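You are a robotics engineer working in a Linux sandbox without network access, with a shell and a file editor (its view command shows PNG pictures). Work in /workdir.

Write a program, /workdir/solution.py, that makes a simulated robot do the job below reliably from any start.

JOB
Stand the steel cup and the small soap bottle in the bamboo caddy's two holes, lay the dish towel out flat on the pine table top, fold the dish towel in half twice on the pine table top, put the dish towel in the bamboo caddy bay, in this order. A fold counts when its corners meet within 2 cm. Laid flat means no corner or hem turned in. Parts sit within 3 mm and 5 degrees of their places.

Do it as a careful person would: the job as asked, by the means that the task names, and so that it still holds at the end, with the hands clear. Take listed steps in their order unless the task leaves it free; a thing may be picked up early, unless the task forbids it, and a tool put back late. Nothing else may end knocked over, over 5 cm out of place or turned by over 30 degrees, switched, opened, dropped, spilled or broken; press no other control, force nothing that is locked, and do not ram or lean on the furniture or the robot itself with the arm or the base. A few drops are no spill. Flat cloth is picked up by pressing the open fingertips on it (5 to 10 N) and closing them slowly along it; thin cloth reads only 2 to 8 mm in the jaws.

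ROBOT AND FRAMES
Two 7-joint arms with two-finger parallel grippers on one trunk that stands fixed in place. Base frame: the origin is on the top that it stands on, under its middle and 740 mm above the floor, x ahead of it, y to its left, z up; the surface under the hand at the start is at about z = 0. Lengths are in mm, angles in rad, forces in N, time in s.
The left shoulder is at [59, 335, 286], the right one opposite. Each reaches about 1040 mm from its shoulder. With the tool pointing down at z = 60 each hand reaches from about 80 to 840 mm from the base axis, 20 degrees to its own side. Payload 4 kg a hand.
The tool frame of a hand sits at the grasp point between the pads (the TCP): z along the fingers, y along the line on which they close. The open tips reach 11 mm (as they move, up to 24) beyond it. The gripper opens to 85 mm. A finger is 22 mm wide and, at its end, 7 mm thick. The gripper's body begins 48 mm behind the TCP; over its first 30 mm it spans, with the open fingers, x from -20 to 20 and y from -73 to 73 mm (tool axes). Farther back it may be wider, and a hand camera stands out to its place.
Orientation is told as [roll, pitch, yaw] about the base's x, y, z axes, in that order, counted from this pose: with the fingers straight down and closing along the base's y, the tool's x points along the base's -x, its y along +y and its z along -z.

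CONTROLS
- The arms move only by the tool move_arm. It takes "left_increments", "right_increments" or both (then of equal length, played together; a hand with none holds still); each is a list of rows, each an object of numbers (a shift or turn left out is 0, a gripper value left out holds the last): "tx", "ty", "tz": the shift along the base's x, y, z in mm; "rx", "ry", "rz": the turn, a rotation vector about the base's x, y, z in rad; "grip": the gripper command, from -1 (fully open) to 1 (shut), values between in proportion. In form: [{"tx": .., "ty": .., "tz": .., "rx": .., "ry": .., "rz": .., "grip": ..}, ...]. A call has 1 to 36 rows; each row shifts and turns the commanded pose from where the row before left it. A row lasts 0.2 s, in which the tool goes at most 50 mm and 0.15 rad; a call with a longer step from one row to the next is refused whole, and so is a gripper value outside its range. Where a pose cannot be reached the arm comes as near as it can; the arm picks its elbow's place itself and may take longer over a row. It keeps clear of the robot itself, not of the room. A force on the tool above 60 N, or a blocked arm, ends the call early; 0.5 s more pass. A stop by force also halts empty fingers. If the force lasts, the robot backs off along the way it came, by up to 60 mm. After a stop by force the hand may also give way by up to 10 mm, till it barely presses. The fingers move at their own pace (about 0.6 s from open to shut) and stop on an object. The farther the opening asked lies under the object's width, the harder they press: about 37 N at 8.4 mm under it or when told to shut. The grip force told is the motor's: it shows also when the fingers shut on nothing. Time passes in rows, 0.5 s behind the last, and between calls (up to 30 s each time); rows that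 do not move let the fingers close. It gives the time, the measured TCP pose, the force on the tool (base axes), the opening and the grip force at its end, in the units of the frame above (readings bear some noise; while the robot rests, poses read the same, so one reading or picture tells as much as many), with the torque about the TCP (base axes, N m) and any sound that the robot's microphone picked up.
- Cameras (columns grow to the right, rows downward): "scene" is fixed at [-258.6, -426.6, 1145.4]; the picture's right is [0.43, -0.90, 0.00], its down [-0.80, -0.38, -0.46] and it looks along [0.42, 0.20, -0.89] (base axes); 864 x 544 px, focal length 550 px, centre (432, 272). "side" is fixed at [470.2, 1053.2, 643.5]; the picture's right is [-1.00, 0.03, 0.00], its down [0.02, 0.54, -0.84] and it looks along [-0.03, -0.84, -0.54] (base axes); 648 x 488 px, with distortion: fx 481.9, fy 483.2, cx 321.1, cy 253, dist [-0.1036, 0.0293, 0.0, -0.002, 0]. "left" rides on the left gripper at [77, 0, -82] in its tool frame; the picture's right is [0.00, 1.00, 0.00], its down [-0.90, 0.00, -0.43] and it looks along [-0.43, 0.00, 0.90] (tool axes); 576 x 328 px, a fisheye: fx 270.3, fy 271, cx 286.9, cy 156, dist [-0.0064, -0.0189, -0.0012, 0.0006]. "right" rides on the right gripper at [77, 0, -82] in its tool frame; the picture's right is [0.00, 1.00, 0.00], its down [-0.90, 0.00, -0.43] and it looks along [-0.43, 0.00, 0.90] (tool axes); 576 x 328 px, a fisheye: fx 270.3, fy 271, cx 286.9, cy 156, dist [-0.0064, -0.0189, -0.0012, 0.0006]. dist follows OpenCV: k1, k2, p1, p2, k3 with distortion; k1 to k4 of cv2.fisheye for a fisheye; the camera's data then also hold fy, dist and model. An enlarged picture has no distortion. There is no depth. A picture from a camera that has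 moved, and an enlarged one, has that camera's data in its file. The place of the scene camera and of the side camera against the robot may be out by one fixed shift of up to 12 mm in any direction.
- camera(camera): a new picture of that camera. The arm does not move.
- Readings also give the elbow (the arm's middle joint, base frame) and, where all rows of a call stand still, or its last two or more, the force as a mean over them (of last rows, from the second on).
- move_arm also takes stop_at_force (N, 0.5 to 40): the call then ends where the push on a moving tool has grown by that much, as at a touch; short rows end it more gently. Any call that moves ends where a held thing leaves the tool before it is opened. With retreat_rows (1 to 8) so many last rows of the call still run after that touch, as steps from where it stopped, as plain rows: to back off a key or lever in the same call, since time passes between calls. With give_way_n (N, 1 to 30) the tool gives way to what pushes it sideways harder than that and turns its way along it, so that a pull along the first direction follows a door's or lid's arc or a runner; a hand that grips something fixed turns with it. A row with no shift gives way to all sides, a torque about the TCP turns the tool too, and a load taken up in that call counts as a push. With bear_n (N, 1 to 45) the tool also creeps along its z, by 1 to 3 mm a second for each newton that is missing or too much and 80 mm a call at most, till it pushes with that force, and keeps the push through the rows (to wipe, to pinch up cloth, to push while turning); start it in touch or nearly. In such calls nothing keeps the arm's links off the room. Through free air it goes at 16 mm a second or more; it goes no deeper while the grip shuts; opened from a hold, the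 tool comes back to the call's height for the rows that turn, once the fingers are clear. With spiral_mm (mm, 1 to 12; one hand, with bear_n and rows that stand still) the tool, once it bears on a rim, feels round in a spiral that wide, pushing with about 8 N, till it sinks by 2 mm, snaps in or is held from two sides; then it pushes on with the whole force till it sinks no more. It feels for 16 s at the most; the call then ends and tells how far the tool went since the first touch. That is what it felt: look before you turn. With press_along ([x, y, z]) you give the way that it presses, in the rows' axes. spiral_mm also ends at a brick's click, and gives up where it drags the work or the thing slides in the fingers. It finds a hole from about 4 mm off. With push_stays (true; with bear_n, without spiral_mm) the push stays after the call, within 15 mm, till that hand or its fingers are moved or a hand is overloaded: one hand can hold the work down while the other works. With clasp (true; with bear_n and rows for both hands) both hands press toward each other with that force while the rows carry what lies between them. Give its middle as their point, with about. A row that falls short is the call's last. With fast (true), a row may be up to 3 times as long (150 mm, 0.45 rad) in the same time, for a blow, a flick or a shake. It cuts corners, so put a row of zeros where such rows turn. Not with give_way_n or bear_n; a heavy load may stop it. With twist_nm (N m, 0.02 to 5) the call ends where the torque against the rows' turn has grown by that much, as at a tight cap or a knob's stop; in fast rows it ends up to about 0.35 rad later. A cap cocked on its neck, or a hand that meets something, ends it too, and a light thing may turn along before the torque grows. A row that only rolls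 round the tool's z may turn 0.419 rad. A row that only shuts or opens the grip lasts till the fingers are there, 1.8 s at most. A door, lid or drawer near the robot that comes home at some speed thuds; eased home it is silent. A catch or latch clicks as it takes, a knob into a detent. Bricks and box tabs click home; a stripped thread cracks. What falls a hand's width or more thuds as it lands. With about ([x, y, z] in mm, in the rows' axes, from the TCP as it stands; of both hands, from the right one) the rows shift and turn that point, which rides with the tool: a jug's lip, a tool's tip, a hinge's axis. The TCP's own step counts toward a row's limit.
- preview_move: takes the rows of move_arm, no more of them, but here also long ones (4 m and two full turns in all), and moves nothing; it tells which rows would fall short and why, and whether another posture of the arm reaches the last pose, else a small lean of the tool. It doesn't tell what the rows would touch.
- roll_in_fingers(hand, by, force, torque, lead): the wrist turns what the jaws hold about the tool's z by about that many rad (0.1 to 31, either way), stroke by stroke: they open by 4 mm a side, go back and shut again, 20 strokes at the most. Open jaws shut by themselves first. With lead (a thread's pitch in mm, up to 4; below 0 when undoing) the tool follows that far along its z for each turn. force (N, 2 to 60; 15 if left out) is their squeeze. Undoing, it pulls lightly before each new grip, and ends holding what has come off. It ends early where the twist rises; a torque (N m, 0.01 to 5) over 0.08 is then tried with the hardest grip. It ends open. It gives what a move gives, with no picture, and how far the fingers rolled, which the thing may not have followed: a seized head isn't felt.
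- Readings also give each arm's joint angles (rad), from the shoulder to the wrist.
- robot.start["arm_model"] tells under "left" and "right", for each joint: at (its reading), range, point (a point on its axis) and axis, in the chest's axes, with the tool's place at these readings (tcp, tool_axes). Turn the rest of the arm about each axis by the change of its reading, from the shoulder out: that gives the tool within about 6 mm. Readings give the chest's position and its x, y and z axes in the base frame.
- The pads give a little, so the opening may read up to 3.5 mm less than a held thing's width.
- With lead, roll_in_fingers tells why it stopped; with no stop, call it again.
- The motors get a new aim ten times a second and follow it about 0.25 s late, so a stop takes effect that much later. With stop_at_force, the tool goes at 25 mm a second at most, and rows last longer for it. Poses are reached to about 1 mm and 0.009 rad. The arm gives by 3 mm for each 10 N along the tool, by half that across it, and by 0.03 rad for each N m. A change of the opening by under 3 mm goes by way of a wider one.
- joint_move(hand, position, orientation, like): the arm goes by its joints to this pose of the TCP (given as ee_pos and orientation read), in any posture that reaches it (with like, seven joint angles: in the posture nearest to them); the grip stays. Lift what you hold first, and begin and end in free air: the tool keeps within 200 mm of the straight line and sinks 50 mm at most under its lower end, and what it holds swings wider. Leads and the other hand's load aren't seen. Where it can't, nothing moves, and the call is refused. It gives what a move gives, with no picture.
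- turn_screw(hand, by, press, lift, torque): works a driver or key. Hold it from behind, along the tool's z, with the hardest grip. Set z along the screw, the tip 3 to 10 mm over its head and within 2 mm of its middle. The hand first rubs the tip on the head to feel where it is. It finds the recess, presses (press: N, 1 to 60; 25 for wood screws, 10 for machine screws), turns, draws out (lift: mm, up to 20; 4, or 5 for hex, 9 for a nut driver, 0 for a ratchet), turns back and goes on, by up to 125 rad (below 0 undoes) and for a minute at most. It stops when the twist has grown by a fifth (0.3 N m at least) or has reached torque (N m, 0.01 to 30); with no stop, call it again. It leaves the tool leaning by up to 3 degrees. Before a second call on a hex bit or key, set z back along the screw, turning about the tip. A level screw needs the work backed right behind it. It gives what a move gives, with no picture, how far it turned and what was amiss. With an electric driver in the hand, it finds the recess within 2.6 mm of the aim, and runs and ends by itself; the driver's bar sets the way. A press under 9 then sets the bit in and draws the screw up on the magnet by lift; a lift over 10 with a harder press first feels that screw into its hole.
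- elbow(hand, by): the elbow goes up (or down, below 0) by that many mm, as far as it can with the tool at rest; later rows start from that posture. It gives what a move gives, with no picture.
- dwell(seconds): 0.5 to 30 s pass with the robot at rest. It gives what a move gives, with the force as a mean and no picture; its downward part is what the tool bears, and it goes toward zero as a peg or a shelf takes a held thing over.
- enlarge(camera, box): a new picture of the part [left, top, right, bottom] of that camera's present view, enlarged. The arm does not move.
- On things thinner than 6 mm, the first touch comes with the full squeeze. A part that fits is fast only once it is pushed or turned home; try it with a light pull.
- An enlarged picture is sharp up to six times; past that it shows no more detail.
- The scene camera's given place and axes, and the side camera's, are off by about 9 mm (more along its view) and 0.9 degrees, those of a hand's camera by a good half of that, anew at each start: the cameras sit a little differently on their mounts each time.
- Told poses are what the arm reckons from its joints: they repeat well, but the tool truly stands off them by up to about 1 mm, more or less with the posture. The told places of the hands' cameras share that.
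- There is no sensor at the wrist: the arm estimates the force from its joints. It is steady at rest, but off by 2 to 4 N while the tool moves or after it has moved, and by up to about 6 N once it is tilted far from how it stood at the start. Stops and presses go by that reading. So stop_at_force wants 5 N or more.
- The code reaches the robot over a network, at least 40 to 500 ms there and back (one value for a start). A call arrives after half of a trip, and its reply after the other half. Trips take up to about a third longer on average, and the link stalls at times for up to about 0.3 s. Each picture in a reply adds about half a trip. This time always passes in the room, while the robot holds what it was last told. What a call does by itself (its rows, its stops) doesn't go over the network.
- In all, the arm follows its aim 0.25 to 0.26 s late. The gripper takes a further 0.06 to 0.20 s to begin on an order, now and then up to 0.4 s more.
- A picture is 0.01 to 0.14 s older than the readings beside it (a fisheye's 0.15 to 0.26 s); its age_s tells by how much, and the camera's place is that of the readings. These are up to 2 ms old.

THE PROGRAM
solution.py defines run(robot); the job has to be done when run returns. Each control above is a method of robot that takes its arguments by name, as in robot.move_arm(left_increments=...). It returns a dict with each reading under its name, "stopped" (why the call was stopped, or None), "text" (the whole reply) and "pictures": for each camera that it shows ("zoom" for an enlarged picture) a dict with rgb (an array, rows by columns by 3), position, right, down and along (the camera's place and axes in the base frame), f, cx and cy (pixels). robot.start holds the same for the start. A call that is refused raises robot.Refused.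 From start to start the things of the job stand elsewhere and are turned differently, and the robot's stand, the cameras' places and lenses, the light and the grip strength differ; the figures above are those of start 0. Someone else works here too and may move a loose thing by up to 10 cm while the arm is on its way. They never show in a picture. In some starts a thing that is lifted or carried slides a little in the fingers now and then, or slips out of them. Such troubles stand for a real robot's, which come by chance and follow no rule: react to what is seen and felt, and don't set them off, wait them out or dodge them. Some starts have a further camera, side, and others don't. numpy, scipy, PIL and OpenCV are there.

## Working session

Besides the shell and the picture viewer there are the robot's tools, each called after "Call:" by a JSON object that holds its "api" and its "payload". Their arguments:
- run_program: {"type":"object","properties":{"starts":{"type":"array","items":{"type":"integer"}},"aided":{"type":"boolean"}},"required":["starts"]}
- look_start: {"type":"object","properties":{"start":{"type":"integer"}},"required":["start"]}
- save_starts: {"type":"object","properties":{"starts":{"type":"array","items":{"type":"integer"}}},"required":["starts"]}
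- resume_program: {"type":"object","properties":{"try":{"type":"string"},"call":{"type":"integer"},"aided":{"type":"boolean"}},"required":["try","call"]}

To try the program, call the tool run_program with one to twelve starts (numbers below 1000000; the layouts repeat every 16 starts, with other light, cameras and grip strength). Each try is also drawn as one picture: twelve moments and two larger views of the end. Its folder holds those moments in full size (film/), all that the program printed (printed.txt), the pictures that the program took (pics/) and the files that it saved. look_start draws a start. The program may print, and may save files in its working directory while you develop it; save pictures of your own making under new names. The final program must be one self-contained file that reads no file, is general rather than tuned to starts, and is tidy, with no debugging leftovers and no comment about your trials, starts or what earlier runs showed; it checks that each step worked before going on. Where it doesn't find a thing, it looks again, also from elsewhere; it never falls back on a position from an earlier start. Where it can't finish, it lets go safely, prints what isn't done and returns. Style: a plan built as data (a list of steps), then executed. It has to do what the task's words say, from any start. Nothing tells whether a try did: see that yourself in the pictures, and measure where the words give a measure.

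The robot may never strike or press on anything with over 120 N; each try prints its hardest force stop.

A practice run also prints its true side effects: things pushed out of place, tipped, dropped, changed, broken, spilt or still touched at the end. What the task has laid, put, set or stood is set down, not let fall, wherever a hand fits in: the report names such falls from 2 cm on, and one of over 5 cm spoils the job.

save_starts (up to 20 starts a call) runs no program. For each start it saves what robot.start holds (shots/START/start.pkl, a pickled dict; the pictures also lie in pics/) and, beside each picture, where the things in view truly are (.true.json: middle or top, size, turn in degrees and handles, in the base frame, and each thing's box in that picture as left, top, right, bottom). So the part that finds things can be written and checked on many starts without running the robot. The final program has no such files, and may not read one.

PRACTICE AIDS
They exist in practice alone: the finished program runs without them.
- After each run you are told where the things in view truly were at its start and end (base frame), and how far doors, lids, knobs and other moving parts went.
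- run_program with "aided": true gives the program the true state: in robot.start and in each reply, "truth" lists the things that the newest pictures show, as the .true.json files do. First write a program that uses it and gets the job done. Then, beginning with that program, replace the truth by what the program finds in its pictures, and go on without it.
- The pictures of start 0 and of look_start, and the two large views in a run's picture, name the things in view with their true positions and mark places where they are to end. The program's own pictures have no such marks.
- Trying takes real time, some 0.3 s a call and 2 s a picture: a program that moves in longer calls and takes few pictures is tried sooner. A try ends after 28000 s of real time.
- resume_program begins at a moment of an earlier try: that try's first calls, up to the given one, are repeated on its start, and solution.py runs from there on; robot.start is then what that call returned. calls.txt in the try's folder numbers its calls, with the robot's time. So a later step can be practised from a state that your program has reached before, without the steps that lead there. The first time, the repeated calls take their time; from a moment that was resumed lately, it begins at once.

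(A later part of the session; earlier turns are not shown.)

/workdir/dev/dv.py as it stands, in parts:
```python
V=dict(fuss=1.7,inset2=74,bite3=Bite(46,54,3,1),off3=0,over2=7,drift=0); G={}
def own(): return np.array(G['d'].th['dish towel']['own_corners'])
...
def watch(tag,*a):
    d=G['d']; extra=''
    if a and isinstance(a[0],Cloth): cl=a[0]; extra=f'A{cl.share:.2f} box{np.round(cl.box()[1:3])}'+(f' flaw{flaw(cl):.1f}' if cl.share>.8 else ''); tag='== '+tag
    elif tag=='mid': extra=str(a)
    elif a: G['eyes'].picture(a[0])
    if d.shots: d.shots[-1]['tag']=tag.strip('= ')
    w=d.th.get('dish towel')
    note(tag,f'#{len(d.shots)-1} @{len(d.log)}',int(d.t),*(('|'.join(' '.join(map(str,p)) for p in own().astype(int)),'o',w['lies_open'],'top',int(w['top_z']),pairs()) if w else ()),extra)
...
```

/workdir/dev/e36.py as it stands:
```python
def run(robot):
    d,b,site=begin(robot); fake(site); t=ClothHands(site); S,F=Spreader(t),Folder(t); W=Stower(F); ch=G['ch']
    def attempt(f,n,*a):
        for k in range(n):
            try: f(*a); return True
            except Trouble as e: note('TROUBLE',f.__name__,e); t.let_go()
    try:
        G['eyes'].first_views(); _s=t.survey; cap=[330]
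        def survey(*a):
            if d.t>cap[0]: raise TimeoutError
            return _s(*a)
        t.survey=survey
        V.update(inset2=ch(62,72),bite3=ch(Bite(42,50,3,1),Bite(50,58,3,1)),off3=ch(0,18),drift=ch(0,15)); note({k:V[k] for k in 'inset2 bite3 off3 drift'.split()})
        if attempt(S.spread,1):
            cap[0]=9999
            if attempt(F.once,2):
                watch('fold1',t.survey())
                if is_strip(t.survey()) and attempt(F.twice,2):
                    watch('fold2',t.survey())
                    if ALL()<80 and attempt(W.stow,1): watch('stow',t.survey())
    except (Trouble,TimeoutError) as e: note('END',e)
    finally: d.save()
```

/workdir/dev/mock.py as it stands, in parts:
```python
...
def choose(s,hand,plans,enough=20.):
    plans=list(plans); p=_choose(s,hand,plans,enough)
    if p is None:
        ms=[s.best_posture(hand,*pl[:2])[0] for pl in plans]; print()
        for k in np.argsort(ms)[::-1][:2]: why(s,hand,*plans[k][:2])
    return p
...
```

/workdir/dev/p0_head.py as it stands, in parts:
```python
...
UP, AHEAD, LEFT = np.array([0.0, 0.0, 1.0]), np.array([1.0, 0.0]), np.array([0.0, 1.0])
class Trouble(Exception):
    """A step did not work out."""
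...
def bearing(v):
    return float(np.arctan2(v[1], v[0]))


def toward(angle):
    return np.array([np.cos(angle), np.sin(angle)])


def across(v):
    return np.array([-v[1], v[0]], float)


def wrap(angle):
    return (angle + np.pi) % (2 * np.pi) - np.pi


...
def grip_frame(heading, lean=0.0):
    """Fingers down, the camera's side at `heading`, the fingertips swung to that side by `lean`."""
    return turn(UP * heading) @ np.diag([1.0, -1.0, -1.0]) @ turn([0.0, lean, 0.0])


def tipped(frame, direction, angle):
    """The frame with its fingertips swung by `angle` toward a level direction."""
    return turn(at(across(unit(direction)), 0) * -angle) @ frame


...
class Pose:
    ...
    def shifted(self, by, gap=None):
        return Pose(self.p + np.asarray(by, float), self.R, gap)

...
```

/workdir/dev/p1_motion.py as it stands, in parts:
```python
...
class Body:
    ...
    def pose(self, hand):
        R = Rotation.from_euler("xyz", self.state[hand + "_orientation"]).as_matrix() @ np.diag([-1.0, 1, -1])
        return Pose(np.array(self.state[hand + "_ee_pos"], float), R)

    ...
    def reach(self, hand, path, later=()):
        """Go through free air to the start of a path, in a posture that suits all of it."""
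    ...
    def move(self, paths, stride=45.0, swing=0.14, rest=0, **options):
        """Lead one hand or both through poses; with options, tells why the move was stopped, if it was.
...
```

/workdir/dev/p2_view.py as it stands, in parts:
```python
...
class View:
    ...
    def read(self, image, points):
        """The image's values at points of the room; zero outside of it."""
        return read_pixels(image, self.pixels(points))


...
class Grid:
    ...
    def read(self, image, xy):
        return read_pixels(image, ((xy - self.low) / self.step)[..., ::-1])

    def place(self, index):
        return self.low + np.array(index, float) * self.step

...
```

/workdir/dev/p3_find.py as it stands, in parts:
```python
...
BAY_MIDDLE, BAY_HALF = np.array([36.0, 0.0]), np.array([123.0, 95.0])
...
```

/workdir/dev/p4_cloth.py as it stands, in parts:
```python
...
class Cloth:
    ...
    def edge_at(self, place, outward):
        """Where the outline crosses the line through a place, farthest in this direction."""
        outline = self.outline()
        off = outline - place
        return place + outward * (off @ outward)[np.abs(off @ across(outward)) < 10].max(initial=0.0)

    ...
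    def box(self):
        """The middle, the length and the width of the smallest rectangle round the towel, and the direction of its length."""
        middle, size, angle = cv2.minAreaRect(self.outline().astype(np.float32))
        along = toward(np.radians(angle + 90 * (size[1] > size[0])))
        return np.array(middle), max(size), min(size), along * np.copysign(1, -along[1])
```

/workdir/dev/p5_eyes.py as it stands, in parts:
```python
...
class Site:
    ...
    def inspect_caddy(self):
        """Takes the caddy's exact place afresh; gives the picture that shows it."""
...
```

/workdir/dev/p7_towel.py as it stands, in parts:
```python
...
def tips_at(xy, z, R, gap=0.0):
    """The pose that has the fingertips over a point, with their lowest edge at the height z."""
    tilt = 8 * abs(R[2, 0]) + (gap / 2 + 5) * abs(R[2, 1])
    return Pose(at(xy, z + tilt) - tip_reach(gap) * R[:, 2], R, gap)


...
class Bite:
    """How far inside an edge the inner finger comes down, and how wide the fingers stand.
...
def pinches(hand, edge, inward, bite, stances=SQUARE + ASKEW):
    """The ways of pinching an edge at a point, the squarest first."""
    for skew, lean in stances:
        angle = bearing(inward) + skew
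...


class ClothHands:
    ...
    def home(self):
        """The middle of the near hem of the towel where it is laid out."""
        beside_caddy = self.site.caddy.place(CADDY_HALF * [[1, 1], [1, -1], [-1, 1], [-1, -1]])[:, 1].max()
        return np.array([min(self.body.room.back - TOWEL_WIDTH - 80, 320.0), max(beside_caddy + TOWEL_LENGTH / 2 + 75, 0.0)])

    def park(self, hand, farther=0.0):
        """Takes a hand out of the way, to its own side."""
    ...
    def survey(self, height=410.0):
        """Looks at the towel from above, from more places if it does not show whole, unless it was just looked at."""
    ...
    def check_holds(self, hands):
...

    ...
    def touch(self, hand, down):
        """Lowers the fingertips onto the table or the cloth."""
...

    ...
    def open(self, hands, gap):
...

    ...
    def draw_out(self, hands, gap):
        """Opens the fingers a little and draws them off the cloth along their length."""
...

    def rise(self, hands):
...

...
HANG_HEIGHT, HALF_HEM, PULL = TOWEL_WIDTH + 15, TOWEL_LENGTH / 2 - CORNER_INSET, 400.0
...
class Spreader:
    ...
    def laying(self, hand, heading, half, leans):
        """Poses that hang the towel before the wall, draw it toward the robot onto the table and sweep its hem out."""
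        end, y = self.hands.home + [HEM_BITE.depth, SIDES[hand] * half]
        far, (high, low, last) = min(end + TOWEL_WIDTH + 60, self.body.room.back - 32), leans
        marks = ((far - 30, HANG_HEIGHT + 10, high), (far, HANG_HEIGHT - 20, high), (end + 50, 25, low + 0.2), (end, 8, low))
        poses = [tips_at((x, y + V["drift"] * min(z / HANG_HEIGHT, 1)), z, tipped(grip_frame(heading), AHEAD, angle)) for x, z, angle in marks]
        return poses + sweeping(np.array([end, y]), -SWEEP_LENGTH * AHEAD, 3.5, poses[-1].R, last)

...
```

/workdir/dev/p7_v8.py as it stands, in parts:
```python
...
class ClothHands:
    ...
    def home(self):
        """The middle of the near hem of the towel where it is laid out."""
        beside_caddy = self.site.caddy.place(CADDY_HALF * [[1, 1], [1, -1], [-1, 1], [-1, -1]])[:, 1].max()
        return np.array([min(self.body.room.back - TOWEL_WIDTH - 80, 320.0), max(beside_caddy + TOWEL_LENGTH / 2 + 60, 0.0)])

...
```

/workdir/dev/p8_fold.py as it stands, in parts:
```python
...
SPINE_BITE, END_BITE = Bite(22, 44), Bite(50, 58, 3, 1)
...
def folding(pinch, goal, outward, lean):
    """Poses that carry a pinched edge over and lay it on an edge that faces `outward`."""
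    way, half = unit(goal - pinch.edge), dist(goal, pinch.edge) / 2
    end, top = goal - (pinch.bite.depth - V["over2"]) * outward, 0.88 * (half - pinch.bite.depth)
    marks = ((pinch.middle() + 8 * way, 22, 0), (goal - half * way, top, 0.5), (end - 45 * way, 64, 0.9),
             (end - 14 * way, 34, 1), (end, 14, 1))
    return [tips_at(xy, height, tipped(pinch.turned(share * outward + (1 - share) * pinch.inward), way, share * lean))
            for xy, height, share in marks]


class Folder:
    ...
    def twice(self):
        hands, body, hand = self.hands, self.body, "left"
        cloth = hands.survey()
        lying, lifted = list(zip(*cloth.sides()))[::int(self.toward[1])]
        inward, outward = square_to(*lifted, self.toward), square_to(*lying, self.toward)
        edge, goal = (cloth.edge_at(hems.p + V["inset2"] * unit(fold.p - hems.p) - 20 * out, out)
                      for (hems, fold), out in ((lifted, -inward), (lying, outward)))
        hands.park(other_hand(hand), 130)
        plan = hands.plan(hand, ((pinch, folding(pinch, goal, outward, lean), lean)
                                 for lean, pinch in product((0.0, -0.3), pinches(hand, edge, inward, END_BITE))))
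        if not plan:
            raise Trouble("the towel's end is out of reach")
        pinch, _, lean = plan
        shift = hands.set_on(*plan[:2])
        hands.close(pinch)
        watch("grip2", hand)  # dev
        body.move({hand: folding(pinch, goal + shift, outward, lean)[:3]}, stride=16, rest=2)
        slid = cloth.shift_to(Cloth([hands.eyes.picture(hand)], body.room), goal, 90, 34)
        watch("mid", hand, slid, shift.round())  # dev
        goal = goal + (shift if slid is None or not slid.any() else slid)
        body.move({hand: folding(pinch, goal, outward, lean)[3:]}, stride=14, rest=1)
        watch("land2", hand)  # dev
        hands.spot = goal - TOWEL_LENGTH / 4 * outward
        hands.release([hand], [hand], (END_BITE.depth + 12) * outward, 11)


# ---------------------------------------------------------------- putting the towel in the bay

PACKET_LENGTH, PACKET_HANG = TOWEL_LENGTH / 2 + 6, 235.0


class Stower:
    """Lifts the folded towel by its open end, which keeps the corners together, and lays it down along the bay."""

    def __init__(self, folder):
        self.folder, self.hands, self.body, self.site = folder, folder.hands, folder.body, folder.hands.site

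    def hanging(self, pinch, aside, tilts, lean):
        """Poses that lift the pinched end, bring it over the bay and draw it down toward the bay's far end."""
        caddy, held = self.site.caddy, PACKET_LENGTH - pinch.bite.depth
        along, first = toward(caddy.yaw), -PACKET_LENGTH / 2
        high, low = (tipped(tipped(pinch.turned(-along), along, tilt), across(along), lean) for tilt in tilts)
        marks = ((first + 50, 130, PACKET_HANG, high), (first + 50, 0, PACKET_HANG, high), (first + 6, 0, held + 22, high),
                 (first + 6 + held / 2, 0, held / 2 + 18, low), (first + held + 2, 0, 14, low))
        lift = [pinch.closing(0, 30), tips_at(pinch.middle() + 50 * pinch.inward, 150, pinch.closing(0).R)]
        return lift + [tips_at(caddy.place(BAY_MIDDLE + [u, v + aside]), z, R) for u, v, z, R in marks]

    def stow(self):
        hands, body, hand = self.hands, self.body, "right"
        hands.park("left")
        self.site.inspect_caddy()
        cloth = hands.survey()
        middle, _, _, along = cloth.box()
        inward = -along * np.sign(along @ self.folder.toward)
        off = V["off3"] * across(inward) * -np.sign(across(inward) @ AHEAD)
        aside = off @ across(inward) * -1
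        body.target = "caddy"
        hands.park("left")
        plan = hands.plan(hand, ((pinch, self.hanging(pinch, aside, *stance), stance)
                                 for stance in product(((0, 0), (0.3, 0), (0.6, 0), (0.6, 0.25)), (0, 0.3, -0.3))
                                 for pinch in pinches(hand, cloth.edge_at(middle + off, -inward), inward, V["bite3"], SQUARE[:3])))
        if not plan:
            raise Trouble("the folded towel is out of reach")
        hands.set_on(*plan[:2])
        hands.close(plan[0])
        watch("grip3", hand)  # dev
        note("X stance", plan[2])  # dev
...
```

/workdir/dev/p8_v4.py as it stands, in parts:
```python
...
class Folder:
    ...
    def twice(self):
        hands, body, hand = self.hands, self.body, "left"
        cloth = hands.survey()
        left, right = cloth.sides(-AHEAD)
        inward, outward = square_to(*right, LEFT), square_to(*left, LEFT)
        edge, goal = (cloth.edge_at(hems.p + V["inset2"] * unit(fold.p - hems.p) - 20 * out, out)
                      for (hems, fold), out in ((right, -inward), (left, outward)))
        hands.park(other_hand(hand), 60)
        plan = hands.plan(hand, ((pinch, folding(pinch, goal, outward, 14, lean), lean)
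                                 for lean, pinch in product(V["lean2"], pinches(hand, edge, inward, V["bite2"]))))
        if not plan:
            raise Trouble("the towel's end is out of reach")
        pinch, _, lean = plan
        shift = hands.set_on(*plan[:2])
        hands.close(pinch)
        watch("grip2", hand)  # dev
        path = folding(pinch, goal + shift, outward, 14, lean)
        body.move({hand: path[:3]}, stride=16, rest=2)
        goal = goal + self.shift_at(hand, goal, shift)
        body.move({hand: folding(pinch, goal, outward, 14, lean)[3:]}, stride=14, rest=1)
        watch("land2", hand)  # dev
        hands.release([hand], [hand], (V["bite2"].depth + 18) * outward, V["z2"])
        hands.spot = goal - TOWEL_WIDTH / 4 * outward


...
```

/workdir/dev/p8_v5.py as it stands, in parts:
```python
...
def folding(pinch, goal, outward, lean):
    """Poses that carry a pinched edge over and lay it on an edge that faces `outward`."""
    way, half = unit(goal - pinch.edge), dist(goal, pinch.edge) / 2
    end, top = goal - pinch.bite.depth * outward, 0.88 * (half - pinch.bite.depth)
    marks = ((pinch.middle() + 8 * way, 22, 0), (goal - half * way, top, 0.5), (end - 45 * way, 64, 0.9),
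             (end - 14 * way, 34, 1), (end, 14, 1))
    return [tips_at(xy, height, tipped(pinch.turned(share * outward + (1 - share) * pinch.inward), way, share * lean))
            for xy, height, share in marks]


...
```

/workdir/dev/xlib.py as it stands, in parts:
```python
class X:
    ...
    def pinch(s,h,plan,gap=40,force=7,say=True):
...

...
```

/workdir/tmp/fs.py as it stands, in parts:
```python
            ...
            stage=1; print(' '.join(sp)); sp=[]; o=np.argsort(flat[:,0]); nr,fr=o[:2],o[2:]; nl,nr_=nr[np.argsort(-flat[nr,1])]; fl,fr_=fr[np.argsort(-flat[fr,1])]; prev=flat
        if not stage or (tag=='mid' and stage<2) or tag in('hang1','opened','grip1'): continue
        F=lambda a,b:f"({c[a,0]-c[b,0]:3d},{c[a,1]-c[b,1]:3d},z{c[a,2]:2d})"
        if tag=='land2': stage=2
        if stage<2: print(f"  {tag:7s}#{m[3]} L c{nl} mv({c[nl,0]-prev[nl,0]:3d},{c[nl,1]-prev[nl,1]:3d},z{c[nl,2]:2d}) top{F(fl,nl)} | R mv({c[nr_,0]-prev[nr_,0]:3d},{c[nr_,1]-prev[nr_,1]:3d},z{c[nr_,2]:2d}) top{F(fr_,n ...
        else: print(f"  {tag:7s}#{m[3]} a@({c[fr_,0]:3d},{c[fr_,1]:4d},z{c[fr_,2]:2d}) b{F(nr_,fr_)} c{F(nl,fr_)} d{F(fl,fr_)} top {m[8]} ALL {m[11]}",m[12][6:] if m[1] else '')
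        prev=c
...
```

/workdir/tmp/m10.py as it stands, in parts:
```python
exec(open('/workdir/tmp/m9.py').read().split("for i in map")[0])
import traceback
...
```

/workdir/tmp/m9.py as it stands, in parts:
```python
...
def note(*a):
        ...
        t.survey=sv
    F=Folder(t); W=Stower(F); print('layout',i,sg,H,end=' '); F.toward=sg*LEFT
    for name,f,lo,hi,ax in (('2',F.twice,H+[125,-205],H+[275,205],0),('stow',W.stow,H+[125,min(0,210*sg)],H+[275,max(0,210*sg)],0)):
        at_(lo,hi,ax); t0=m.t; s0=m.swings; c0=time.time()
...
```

```bash
cd /workdir; for r in runs/028* runs/029* runs/038* runs/039*; do grep -q "stow" $r/notes.txt || continue; echo "$r $(grep -E '^(== )?(fold2|nudged|under|rim|in|stow|hang|lifted) ' $r/notes.txt | tail -6 | sed -E 's/^(== )?([a-z0-9]+) .* ALL ([0-9]+).*/\2:\3/' | cut -c1-40 | tr '\n' ' ')"; done; sed -n 95,146p dev/e25.py | cut -c1-260
```

```text
runs/028_start113 == fold2 call 154 365 410 -180 30|421 -1 == stow call 172 409 342 -378 38|356 -40 
runs/028_start114 == fold2 call 193 527 483 -168 11|409 -1 == stow call 212 576 356 -459 16|350 -38 
runs/028_start116 == fold2 call 95 251 386 -69 8|370 156 1 == stow call 113 296 302 -179 7|433 -197 
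runs/028_start117 == fold2 call 115 276 413 -181 31|416 -1 == stow call 134 314 353 -372 12|353 -38 
runs/028_start122 == fold2 call 204 491 384 -178 22|393 -1 == stow call 223 531 368 -252 7|366 -300 
runs/029_start128 == fold2 call 95 224 439 -203 1|461 -159 
runs/029_start129 == fold2 call 210 554 508 -211 2|481 -22 
runs/029_start130 == fold2 call 148 351 275 -184 1|293 -20 
runs/029_start131 == fold2 call 95 215 567 -173 16|574 -17 
runs/029_start132 == fold2 call 185 438 313 -74 13|333 -44 
runs/029_start133 == fold2 call 147 344 521 -182 13|397 -1 
runs/029_start136 == fold2 call 113 300 298 -173 12|378 -1 
runs/029_start143 == fold2 call 145 341 567 -169 8|564 -15 
runs/038_start144 fold2:27 nudged:27 under:26 rim:47 in:30 stow:30 
runs/038_start145 fold2:29 nudged:29 under:29 rim:27 in:36 stow:35 
runs/038_start148 fold2:44 nudged:44 under:42 rim:41 in:24 stow:24 
runs/038_start153 fold2:27 nudged:27 under:27 rim:76 in:77 stow:76 
runs/038_start155 fold2:21 nudged:20 under:20 rim:19 in:19 stow:19 
runs/038_start156 fold2:52 nudged:53 under:53 rim:32 in:40 stow:40 
runs/038_start158 fold2:64 nudged:66 under:67 rim:68 in:64 stow:64 
runs/039_start160 fold2:41 under:41 rim:39 in:56 stow:56 
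runs/039_start162 fold2:29 under:29 rim:39 in:48 stow:47 
runs/039_start163 fold2:78 under:78 rim:89 in:87 stow:87 
runs/039_start166 fold2:28 under:27 rim:30 in:33 stow:32 
runs/039_start168 fold2:46 under:46 rim:51 in:52 stow:52 
runs/039_start169 fold2:12 under:12 rim:13 in:68 stow:68 
runs/039_start172 fold2:28 under:28 rim:40 in:27 stow:26 
runs/039_start175 fold2:60 under:60 rim:66 in:59 stow:59 
    b.play({h:[{'grip':grip_for(g)} for g in (12,25,40,50)]}); b.move({h:[b.pose(h).shifted(at(30*along,25)),b.pose(h).shifted(at(35*along,70),FULL_GAP)]},stride=20)
    t.spot=middle+TOWEL_LENGTH/4*along
def fold2_s(x,t):
    b=x.b; cl,middle,width,along,v=strip(x,t); bite=Bite(*V['bite2']); h='right'; t.park('left',130); way=np.array([0.,1.])
    edge=cl.edge_at(middle+(width/2-V['inset2'])*v,along); H=TOWEL_LENGTH-bite.depth; rest=TOWEL_LENGTH/2-bite.depth
    def path(p,high,xx,slid=0.):
        fold=np.array([xx,t.home[1]+70]); end=fold-(TOWEL_LENGTH/2-30)*way+slid*way; fr=p.turned(way)
        marks=((p.middle(),40,0),(p.middle()+40*way,200,high/2),(fold-290*way,H+35,high),(fold-20*way,rest+20,.3),(fold+10*way,rest+12,.2),(fold-.75*rest*way,.5*rest,0),(end+14*way,32,0),(end,14,0))
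        return [tips_at(xy,z,tipped(fr,way,a)) for xy,z,a in marks]
    plan=t.plan(h,((p,path(p,high,xx),high,xx) for p,xx,high in product(list(pinches(h,edge,-along,bite))[:6],(edge[0],edge[0]-60),(1.0,.6,1.3,0.))))
    if not plan: note('no S2 plan'); return fold2_c(x,t)
    p,_,high,xx=plan; t.set_on(*plan); t.close(p)
    b.move({h:path(p,high,xx)[:3]},stride=25,rest=3); peek(x,t,h,'hang2'); b.move({h:path(p,high,xx)[3:6]},stride=18,rest=2); peek(x,t,h,'mid2')
    slid=lower_hem(x)[:,1].mean()-(t.home[1]+70-TOWEL_LENGTH/2); note('slid',round(slid),high,round(xx))
    b.move({h:path(p,high,xx,slid)[6:]},stride=14,rest=1); peek(x,t,h,'land2'); t.release([h]); t.spot=np.array([xx,t.home[1]-30])
def packet(x,t):
    cl=t.cloth; middle,_,width,out=cl.box(); c=x.own()[:,:2].mean(0)-middle; out=out*np.sign(out@c); v=across(out)*np.sign(across(out)@c); return cl,middle,width,out,v
def heights(x,t):
    b=x.b; cl,middle,width,out,v=packet(x,t); edge=cl.edge_at(middle,-v); h='right'; t.park('left'); res=[]
    pl=b.choose(h,(([tips_at(edge,60,grip_frame(hd)),tips_at(edge,0,grip_frame(hd))],()) for hd in HEADINGS),8); b.reach(h,*pl); R=pl[0][0].R
    for d in (-30,40):
        b.move({h:[tips_at(edge+d*v,40,R)]}); t.touch(h,tips_at(edge+d*v,0,R))
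        for F in (4,10): b.play({h:[{'tx':0.}]*7},bear_n=F,press_along=[0,0,-1]); res.append((round(t.tips(h)[2],1),b.force(h)[2]))
        b.move({h:[b.pose(h).shifted(40*UP)]})
    note('heights',res); t.rise([h])
def carry(x,t,bay,k):
    b=x.b; cl,middle,width,out,v=packet(x,t); h='right'; depth=x.ch(40,48); bite=Bite(depth,depth+8,x.ch(5,7,9),x.ch(1,1,.6)); inset=x.ch(40,60); lean3=x.ch(0.,.3)
    edge=cl.edge_at(middle+(width/2-inset)*v,out); H=TOWEL_LENGTH/2-depth; t.park('left',100); note('carry',bite,inset,lean3)
    way=AHEAD if bay else np.array([0.,-1.]); side=across(way)*((edge-middle)@across(out)); floor=CADDY_FLOOR*bay
    tail=(t.site.caddy.place(BAY_MIDDLE) if bay else t.home+[120,-40])-TOWEL_LENGTH/4*way+side
    def ps():
        for p,lean,low in product(pinches(h,edge,-out,bite),(0.,.3,-.3),(0.,-.2)):
            fr=p.turned(-way)
            yield p,[p.closing(0,30),tips_at(p.middle()-.5*H*out,.65*H,p.turned(-out)),tips_at(p.middle()-.9*H*out,H+70,tipped(p.turned(-out),AHEAD,lean)),
                tips_at(tail+30*way,H+70,tipped(fr,way,lean)),tips_at(tail+4*way,H+16,tipped(fr,way,lean)),tips_at(tail+.55*H*way,.62*H,tipped(fr,way,low)),tips_at(tail+(H+6)*way,floor+10,tipped(fr,way,lean3))]
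    b.target='caddy'; plan=t.plan(h,ps())
    if not plan: raise Trouble('no carry plan')
    t.set_on(*plan); t.close(plan[0]); b.move({h:plan[1][:1]},stride=15,rest=1); peek(x,t,h,f'grip{k}')
    b.move({h:plan[1][1:4]},stride=22,rest=2); b.move({h:plan[1][4:]},stride=14,rest=1); peek(x,t,h,f'land{k}'); t.release([h]); b.target=None; t.spot=tail-side+100*way
def variants(x):
    V.update(cap=420,pull=400,pullz=90,foldx=40,iron=x.ch(0,1),f1=x.ch('S','S','C'),f2=x.ch('S','C'),inset1=x.ch(20,40),inset2=x.ch(73,90),bite2=x.ch((40,48,2,.3),(42,50,3,1)),lean2=(-.6,-.3,0.))
def run(robot):
    x,t=setup(robot); S=Spreader(t); variants(x); note({k:V[k] for k in('f1','f2','inset1','inset2','bite2')})
    try:
        spread(x,t,S,V['f1']=='S'); fold_s(x,t,S) if V['f1']=='S' else fold_c(x,t); look(x,t,'fold1')
        (fold2_s if V['f2']=='S' else fold2_c)(x,t); look(x,t,'fold2',330)
        if x.d.t<380: heights(x,t)
        for k in (3,4,5):
            bay=k==5 or x.d.t>520; carry(x,t,bay,k); look(x,t,f'stow{k}',330)
            if bay or x.W()['lies_open']>.32: break
    except Trouble as e: print('TROUBLE',e); note('END',e)
    finally: x.d.save()
```

```bash
cd /workdir; cp dev/p8_fold.py dev/p8_v6.py; python - <<'E'
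s=open('dev/p8_v5.py').read()
a=s.index('# ---------------------------------------------------------------- putting')
s=s[:a]+'''# ---------------------------------------------------------------- putting the towel in the bay

SCOOP_SLOPE, SCOOP_GAP, SCOOP_DEPTH, ANCHOR_INSET = 0.6, 40.0, 26.0, 90.0
INTO_BAY = ((170, 130, 235, 1), (170, 0, 235, 1), (165, 0, 205, 1), (110, 0, 190, 1), (35, 0, 135, 1), (-35, 0, 72, 0.5), (-82, 0, 20, 0))


def sloping(xy, z, heading, inward, slope, gap=0.0):
    """The pose that has the fingers sloping down in a direction, and the lower one's tip over a point."""
    R = tipped(grip_frame(heading), inward, np.pi / 2 - slope)
    return tips_at(xy + gap / 2 * np.sin(slope) * inward, z, R, gap)


class Stower:
    """Takes the folded towel by its last fold and draws it over the caddy's far rim, so that its layers trail together."""

    def __init__(self, hands):
        self.hands, self.body, self.site = hands, hands.body, hands.site

    def scooping(self, fold, inward, heading):
        return [sloping(fold + depth * inward, z, heading, inward, SCOOP_SLOPE, SCOOP_GAP)
                for depth, z in ((-25, 70), (-15, 0), (SCOOP_DEPTH, 0))]

    def drawing(self, fold, inward, heading, tilt, lean):
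        """Poses that lift the held fold till the towel hangs, and draw it into the bay."""
        caddy = self.site.caddy
        along = toward(caddy.yaw)
        turned = grip_frame(heading + wrap(bearing(V["face"] * along) - bearing(inward)))
        lift = [sloping(fold + depth * inward, z, heading, inward, slope) for depth, z, slope in ((18, 25, 0.6), (50, 140, 1.1), (70, 235, 1.3))]
        return lift + [tips_at(caddy.place(BAY_MIDDLE + [u, v]), z, tipped(tipped(turned, along, share * tilt), across(along), lean))
                       for u, v, z, share in INTO_BAY]

    def anchor(self, hand, place, inward):
        """Holds the towel down with the shut fingers."""
        def ways():
            for tilt, heading in product((0.3, 0.15, 0.45), (0.0, 0.6, -0.6, np.pi)):
                R = tipped(grip_frame(heading), -inward, tilt)
                yield [tips_at(place, 90, R), tips_at(place, 0, R)], ()

        plan = self.body.choose(hand, ways(), 10)
        if not plan:
            raise Trouble("the towel is out of reach")
        self.body.reach(hand, plan[0])
        self.hands.touch(hand, plan[0][1])

    def scoop(self, hand, fold, inward, heading):
        """Slides the lower finger under the fold and closes the upper one on it."""
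        body = self.body
        _, down, under = self.scooping(fold, inward, heading)
        self.hands.touch(hand, down)
        lift = (body.pose(hand).p[2] + 0.8 - down.p[2]) * UP
        body.move({hand: [down.shifted(lift), under.shifted(lift)]}, stride=3, rest=1)
        body.move({hand: [sloping(fold + SCOOP_DEPTH * inward, 3, heading, inward, SCOOP_SLOPE, gap).shifted(lift, gap)
                          for gap in np.linspace(SCOOP_GAP, 0, 7)[1:]]}, rest=3)
        note("scooped", body.gap(hand))  # dev
        self.hands.check_holds([hand])

    def stow(self):
        hands, body, hand = self.hands, self.body, "right"
        hands.park("left")
        self.site.inspect_caddy()
        cloth = hands.survey()
        middle, _, _, outward = cloth.box()
        fold, inward = cloth.edge_at(middle, outward), -outward
        body.target = "caddy"
        hands.park(hand)
        self.anchor("left", fold + ANCHOR_INSET * inward, inward)
        stances = product((0.4, 0.7, 0.1), (0, 0.25, -0.25), sorted(wrap(bearing(inward) + np.array([-0.5, 0.5]) * np.pi), key=abs))
        plan = body.choose(hand, ((self.scooping(fold, inward, heading)[:1],
                                   self.scooping(fold, inward, heading)[1:] + self.drawing(fold, inward, heading, tilt, lean),
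                                   heading, tilt, lean) for tilt, lean, heading in stances), 8)
        if not plan:
            raise Trouble("the towel's fold is out of reach")
        note("X stance", np.round(plan[2:], 1))  # dev
        body.reach(hand, *plan[:2])
        self.scoop(hand, fold, inward, plan[2])
        watch("grip3", hand)  # dev
        hands.rise(["left"])
        hands.park("left")
        path = self.drawing(fold, inward, *plan[2:])
        body.move({hand: path[:5]}, stride=18, swing=0.1, rest=2)
        watch("hang", hand)  # dev
        hands.check_holds([hand])
        body.move({hand: path[5:]}, stride=11, rest=1)
        watch("in", hand)  # dev
        hands.draw_out([hand], 22)
        body.target, hands.spot = None, self.site.caddy.place(BAY_MIDDLE)
'''
s=s.replace('''    end, top = goal - pinch.bite.depth * outward,''','''    end, top = goal - (pinch.bite.depth - V["over2"]) * outward,''')
s=s.replace("pinches(hand, edge, inward, END_BITE)",'pinches(hand, edge, inward, V["bite2"])')
open('dev/p8_fold.py','w').write(s)
s=open('dev/p7_towel.py').read()
s=s.replace('(x, y + V["drift"] * min(z / HANG_HEIGHT, 1))','(x, y)').replace("TOWEL_LENGTH / 2 + 75, 0.0)","TOWEL_LENGTH / 2 + 60, 0.0)")
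open('dev/p7_towel.py','w').write(s)
s=open('dev/dv.py').read()
s=s.replace("drift=0)","face=1,bite2=Bite(50,58,3,1))")
open('dev/dv.py','w').write(s)
s=open('dev/e36.py').read()
import re
s=s.replace("W=Stower(F)","W=Stower(t)")
s=re.sub(r"V.update\(inset2.*","V.update(inset2=ch(58,66),bite2=ch(Bite(50,58,3,1),Bite(51,59,4.5,1)),face=ch(1,1,-1)); note({k:V[k] for k in 'inset2 bite2 face'.split()})",s)
open('dev/e37.py','w').write(s)
s=open('tmp/m9.py').read()
s=s.replace("W=Stower(F)","W=Stower(t)").replace("F.toward=sg*LEFT","V['face']=sg").replace("H+[125,min(0,210*sg)],H+[275,max(0,210*sg)]","H+[125,0],H+[275,210]")
open('tmp/m9.py','w').write(s)
s=open('tmp/fs.py').read()
s=s.replace('''a@({c[fr_,0]:3d},{c[fr_,1]:4d},z{c[fr_,2]:2d}) b{F(nr_,fr_)} c{F(nl,fr_)} d{F(fl,fr_)}''','''a@({c[fl,0]:3d},{c[fl,1]:4d},z{c[fl,2]:2d}) b{F(nl,fl)} c{F(nr_,fl)} d{F(fr_,fl)}''').replace("'opened','grip1')","'opened','grip1','land2')").replace("        if not stage or (tag=='mid' and stage<2)","        if tag=='land2': stage=2\n        if not stage or (tag=='mid' and stage<2)")
open('tmp/fs.py','w').write(s)
E
dev/b.sh e37; (timeout 400 python tmp/m9.py 4 0 1 > tmp/o1 2>&1 &  timeout 400 python tmp/m9.py 9 7 12 > tmp/o2 2>&1; wait); cat tmp/o1 tmp/o2 | cut -c1-260
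```

```text
built
layout 4 -1 [317.  123.5] 2 51 5 cpu1 | (array([ 0. ,  0.4, -0.2]),) stow 83 7 cpu1 | 
layout 4 1 [317.  123.5] 2 51 5 cpu1 | (array([0. , 0.4, 0. ]),) stow 87 8 cpu1 | 
layout 0 -1 [320.   23.5] 2 38 2 cpu1 | (array([0. , 0.4, 0. ]),) stow 90 8 cpu1 | 
layout 0 1 [320.   23.5] 2 38 2 cpu1 | (array([0. , 0.4, 0. ]),) stow 86 7 cpu2 | 
layout 1 -1 [320.   0.] 2 29 0 cpu0 | (array([0. , 0.4, 0. ]),) stow 96 10 cpu1 | 
layout 1 1 [320.   0.] 2 29 0 cpu0 | (array([0. , 0.4, 0.2]),) stow 91 9 cpu2 | 
layout 9 -1 [317.   0.] 2 40 4 cpu1 | (array([ 0. ,  0.4, -0.2]),) stow 71 4 cpu1 | 
layout 9 1 [317.   0.] 2 40 4 cpu1 | 
  right merit -7 miss 0.7 room -7 at [ 544. -197.  261.] ball 3 [ 281. -475.  613.] slack 210 j4 at [ 312. -501.   46.] own 323 mast 302 other 79 q0 [-0.6  1.5 -1.4  1.8  0.9  0.5  2.4]
  right merit -3 miss 0.6 room -3 at [ 553. -284.  261.] ball 3 [ 281. -176.  609.] slack 85 j6 at [ 562. -501.  261.] own 3 mast 187 other 79 q0 [ 0.5  1.   0.6  1.8 -1.6  1.5  1.1]
stow TROUBLE the towel's fold is out of reach

layout 7 -1 [267.   23.5] 2 35 2 cpu1 | 
  right merit -31 miss 0.5 room -30 at [489. -67. 261.] ball 3 [ 292. -385.  632.] slack -31 j4 at [ 262. -351.   46.] own 373 mast 279 other 79 q0 [-0.5  1.3 -1.2  2.   0.5  0.2 -0.5]
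  right merit -43 miss 1.4 room -42 at [484. -49. 260.] ball 4 [ 257. -235.  650.] slack -43 j4 at [ 283. -351.   72.] own 177 mast 245 other 79 q0 [-0.5  1.1 -1.   2.  -0.4  0.2  0.3]
stow TROUBLE the towel's fold is out of reach

layout 7 1 [267.   23.5] 2 35 2 cpu1 | 
  right merit -32 miss 2.5 room -27 at [ 512. -221.  261.] ball 3 [ 242. -489.  631.] slack -32 j4 at [ 262. -351.   46.] own 345 mast 302 other 79 q0 [-0.6  1.5 -1.4  2.   1.1  0.4 -1.1]
  right merit -32 miss 2.5 room -27 at [ 512. -221.  261.] ball 3 [ 242. -489.  631.] slack -32 j4 at [ 262. -351.   46.] own 345 mast 302 other 79 q0 [-0.6  1.5 -1.4  2.   1.1  0.4  2.1]
stow TROUBLE the towel's fold is out of reach

layout 12 -1 [320.  123.5] 2 43 4 cpu1 | (array([0. , 0.4, 0. ]),) stow 66 3 cpu1 | 
layout 12 1 [320.  123.5] 2 43 4 cpu1 | (array([0. , 0.4, 0. ]),) stow 66 3 cpu1 | 
```

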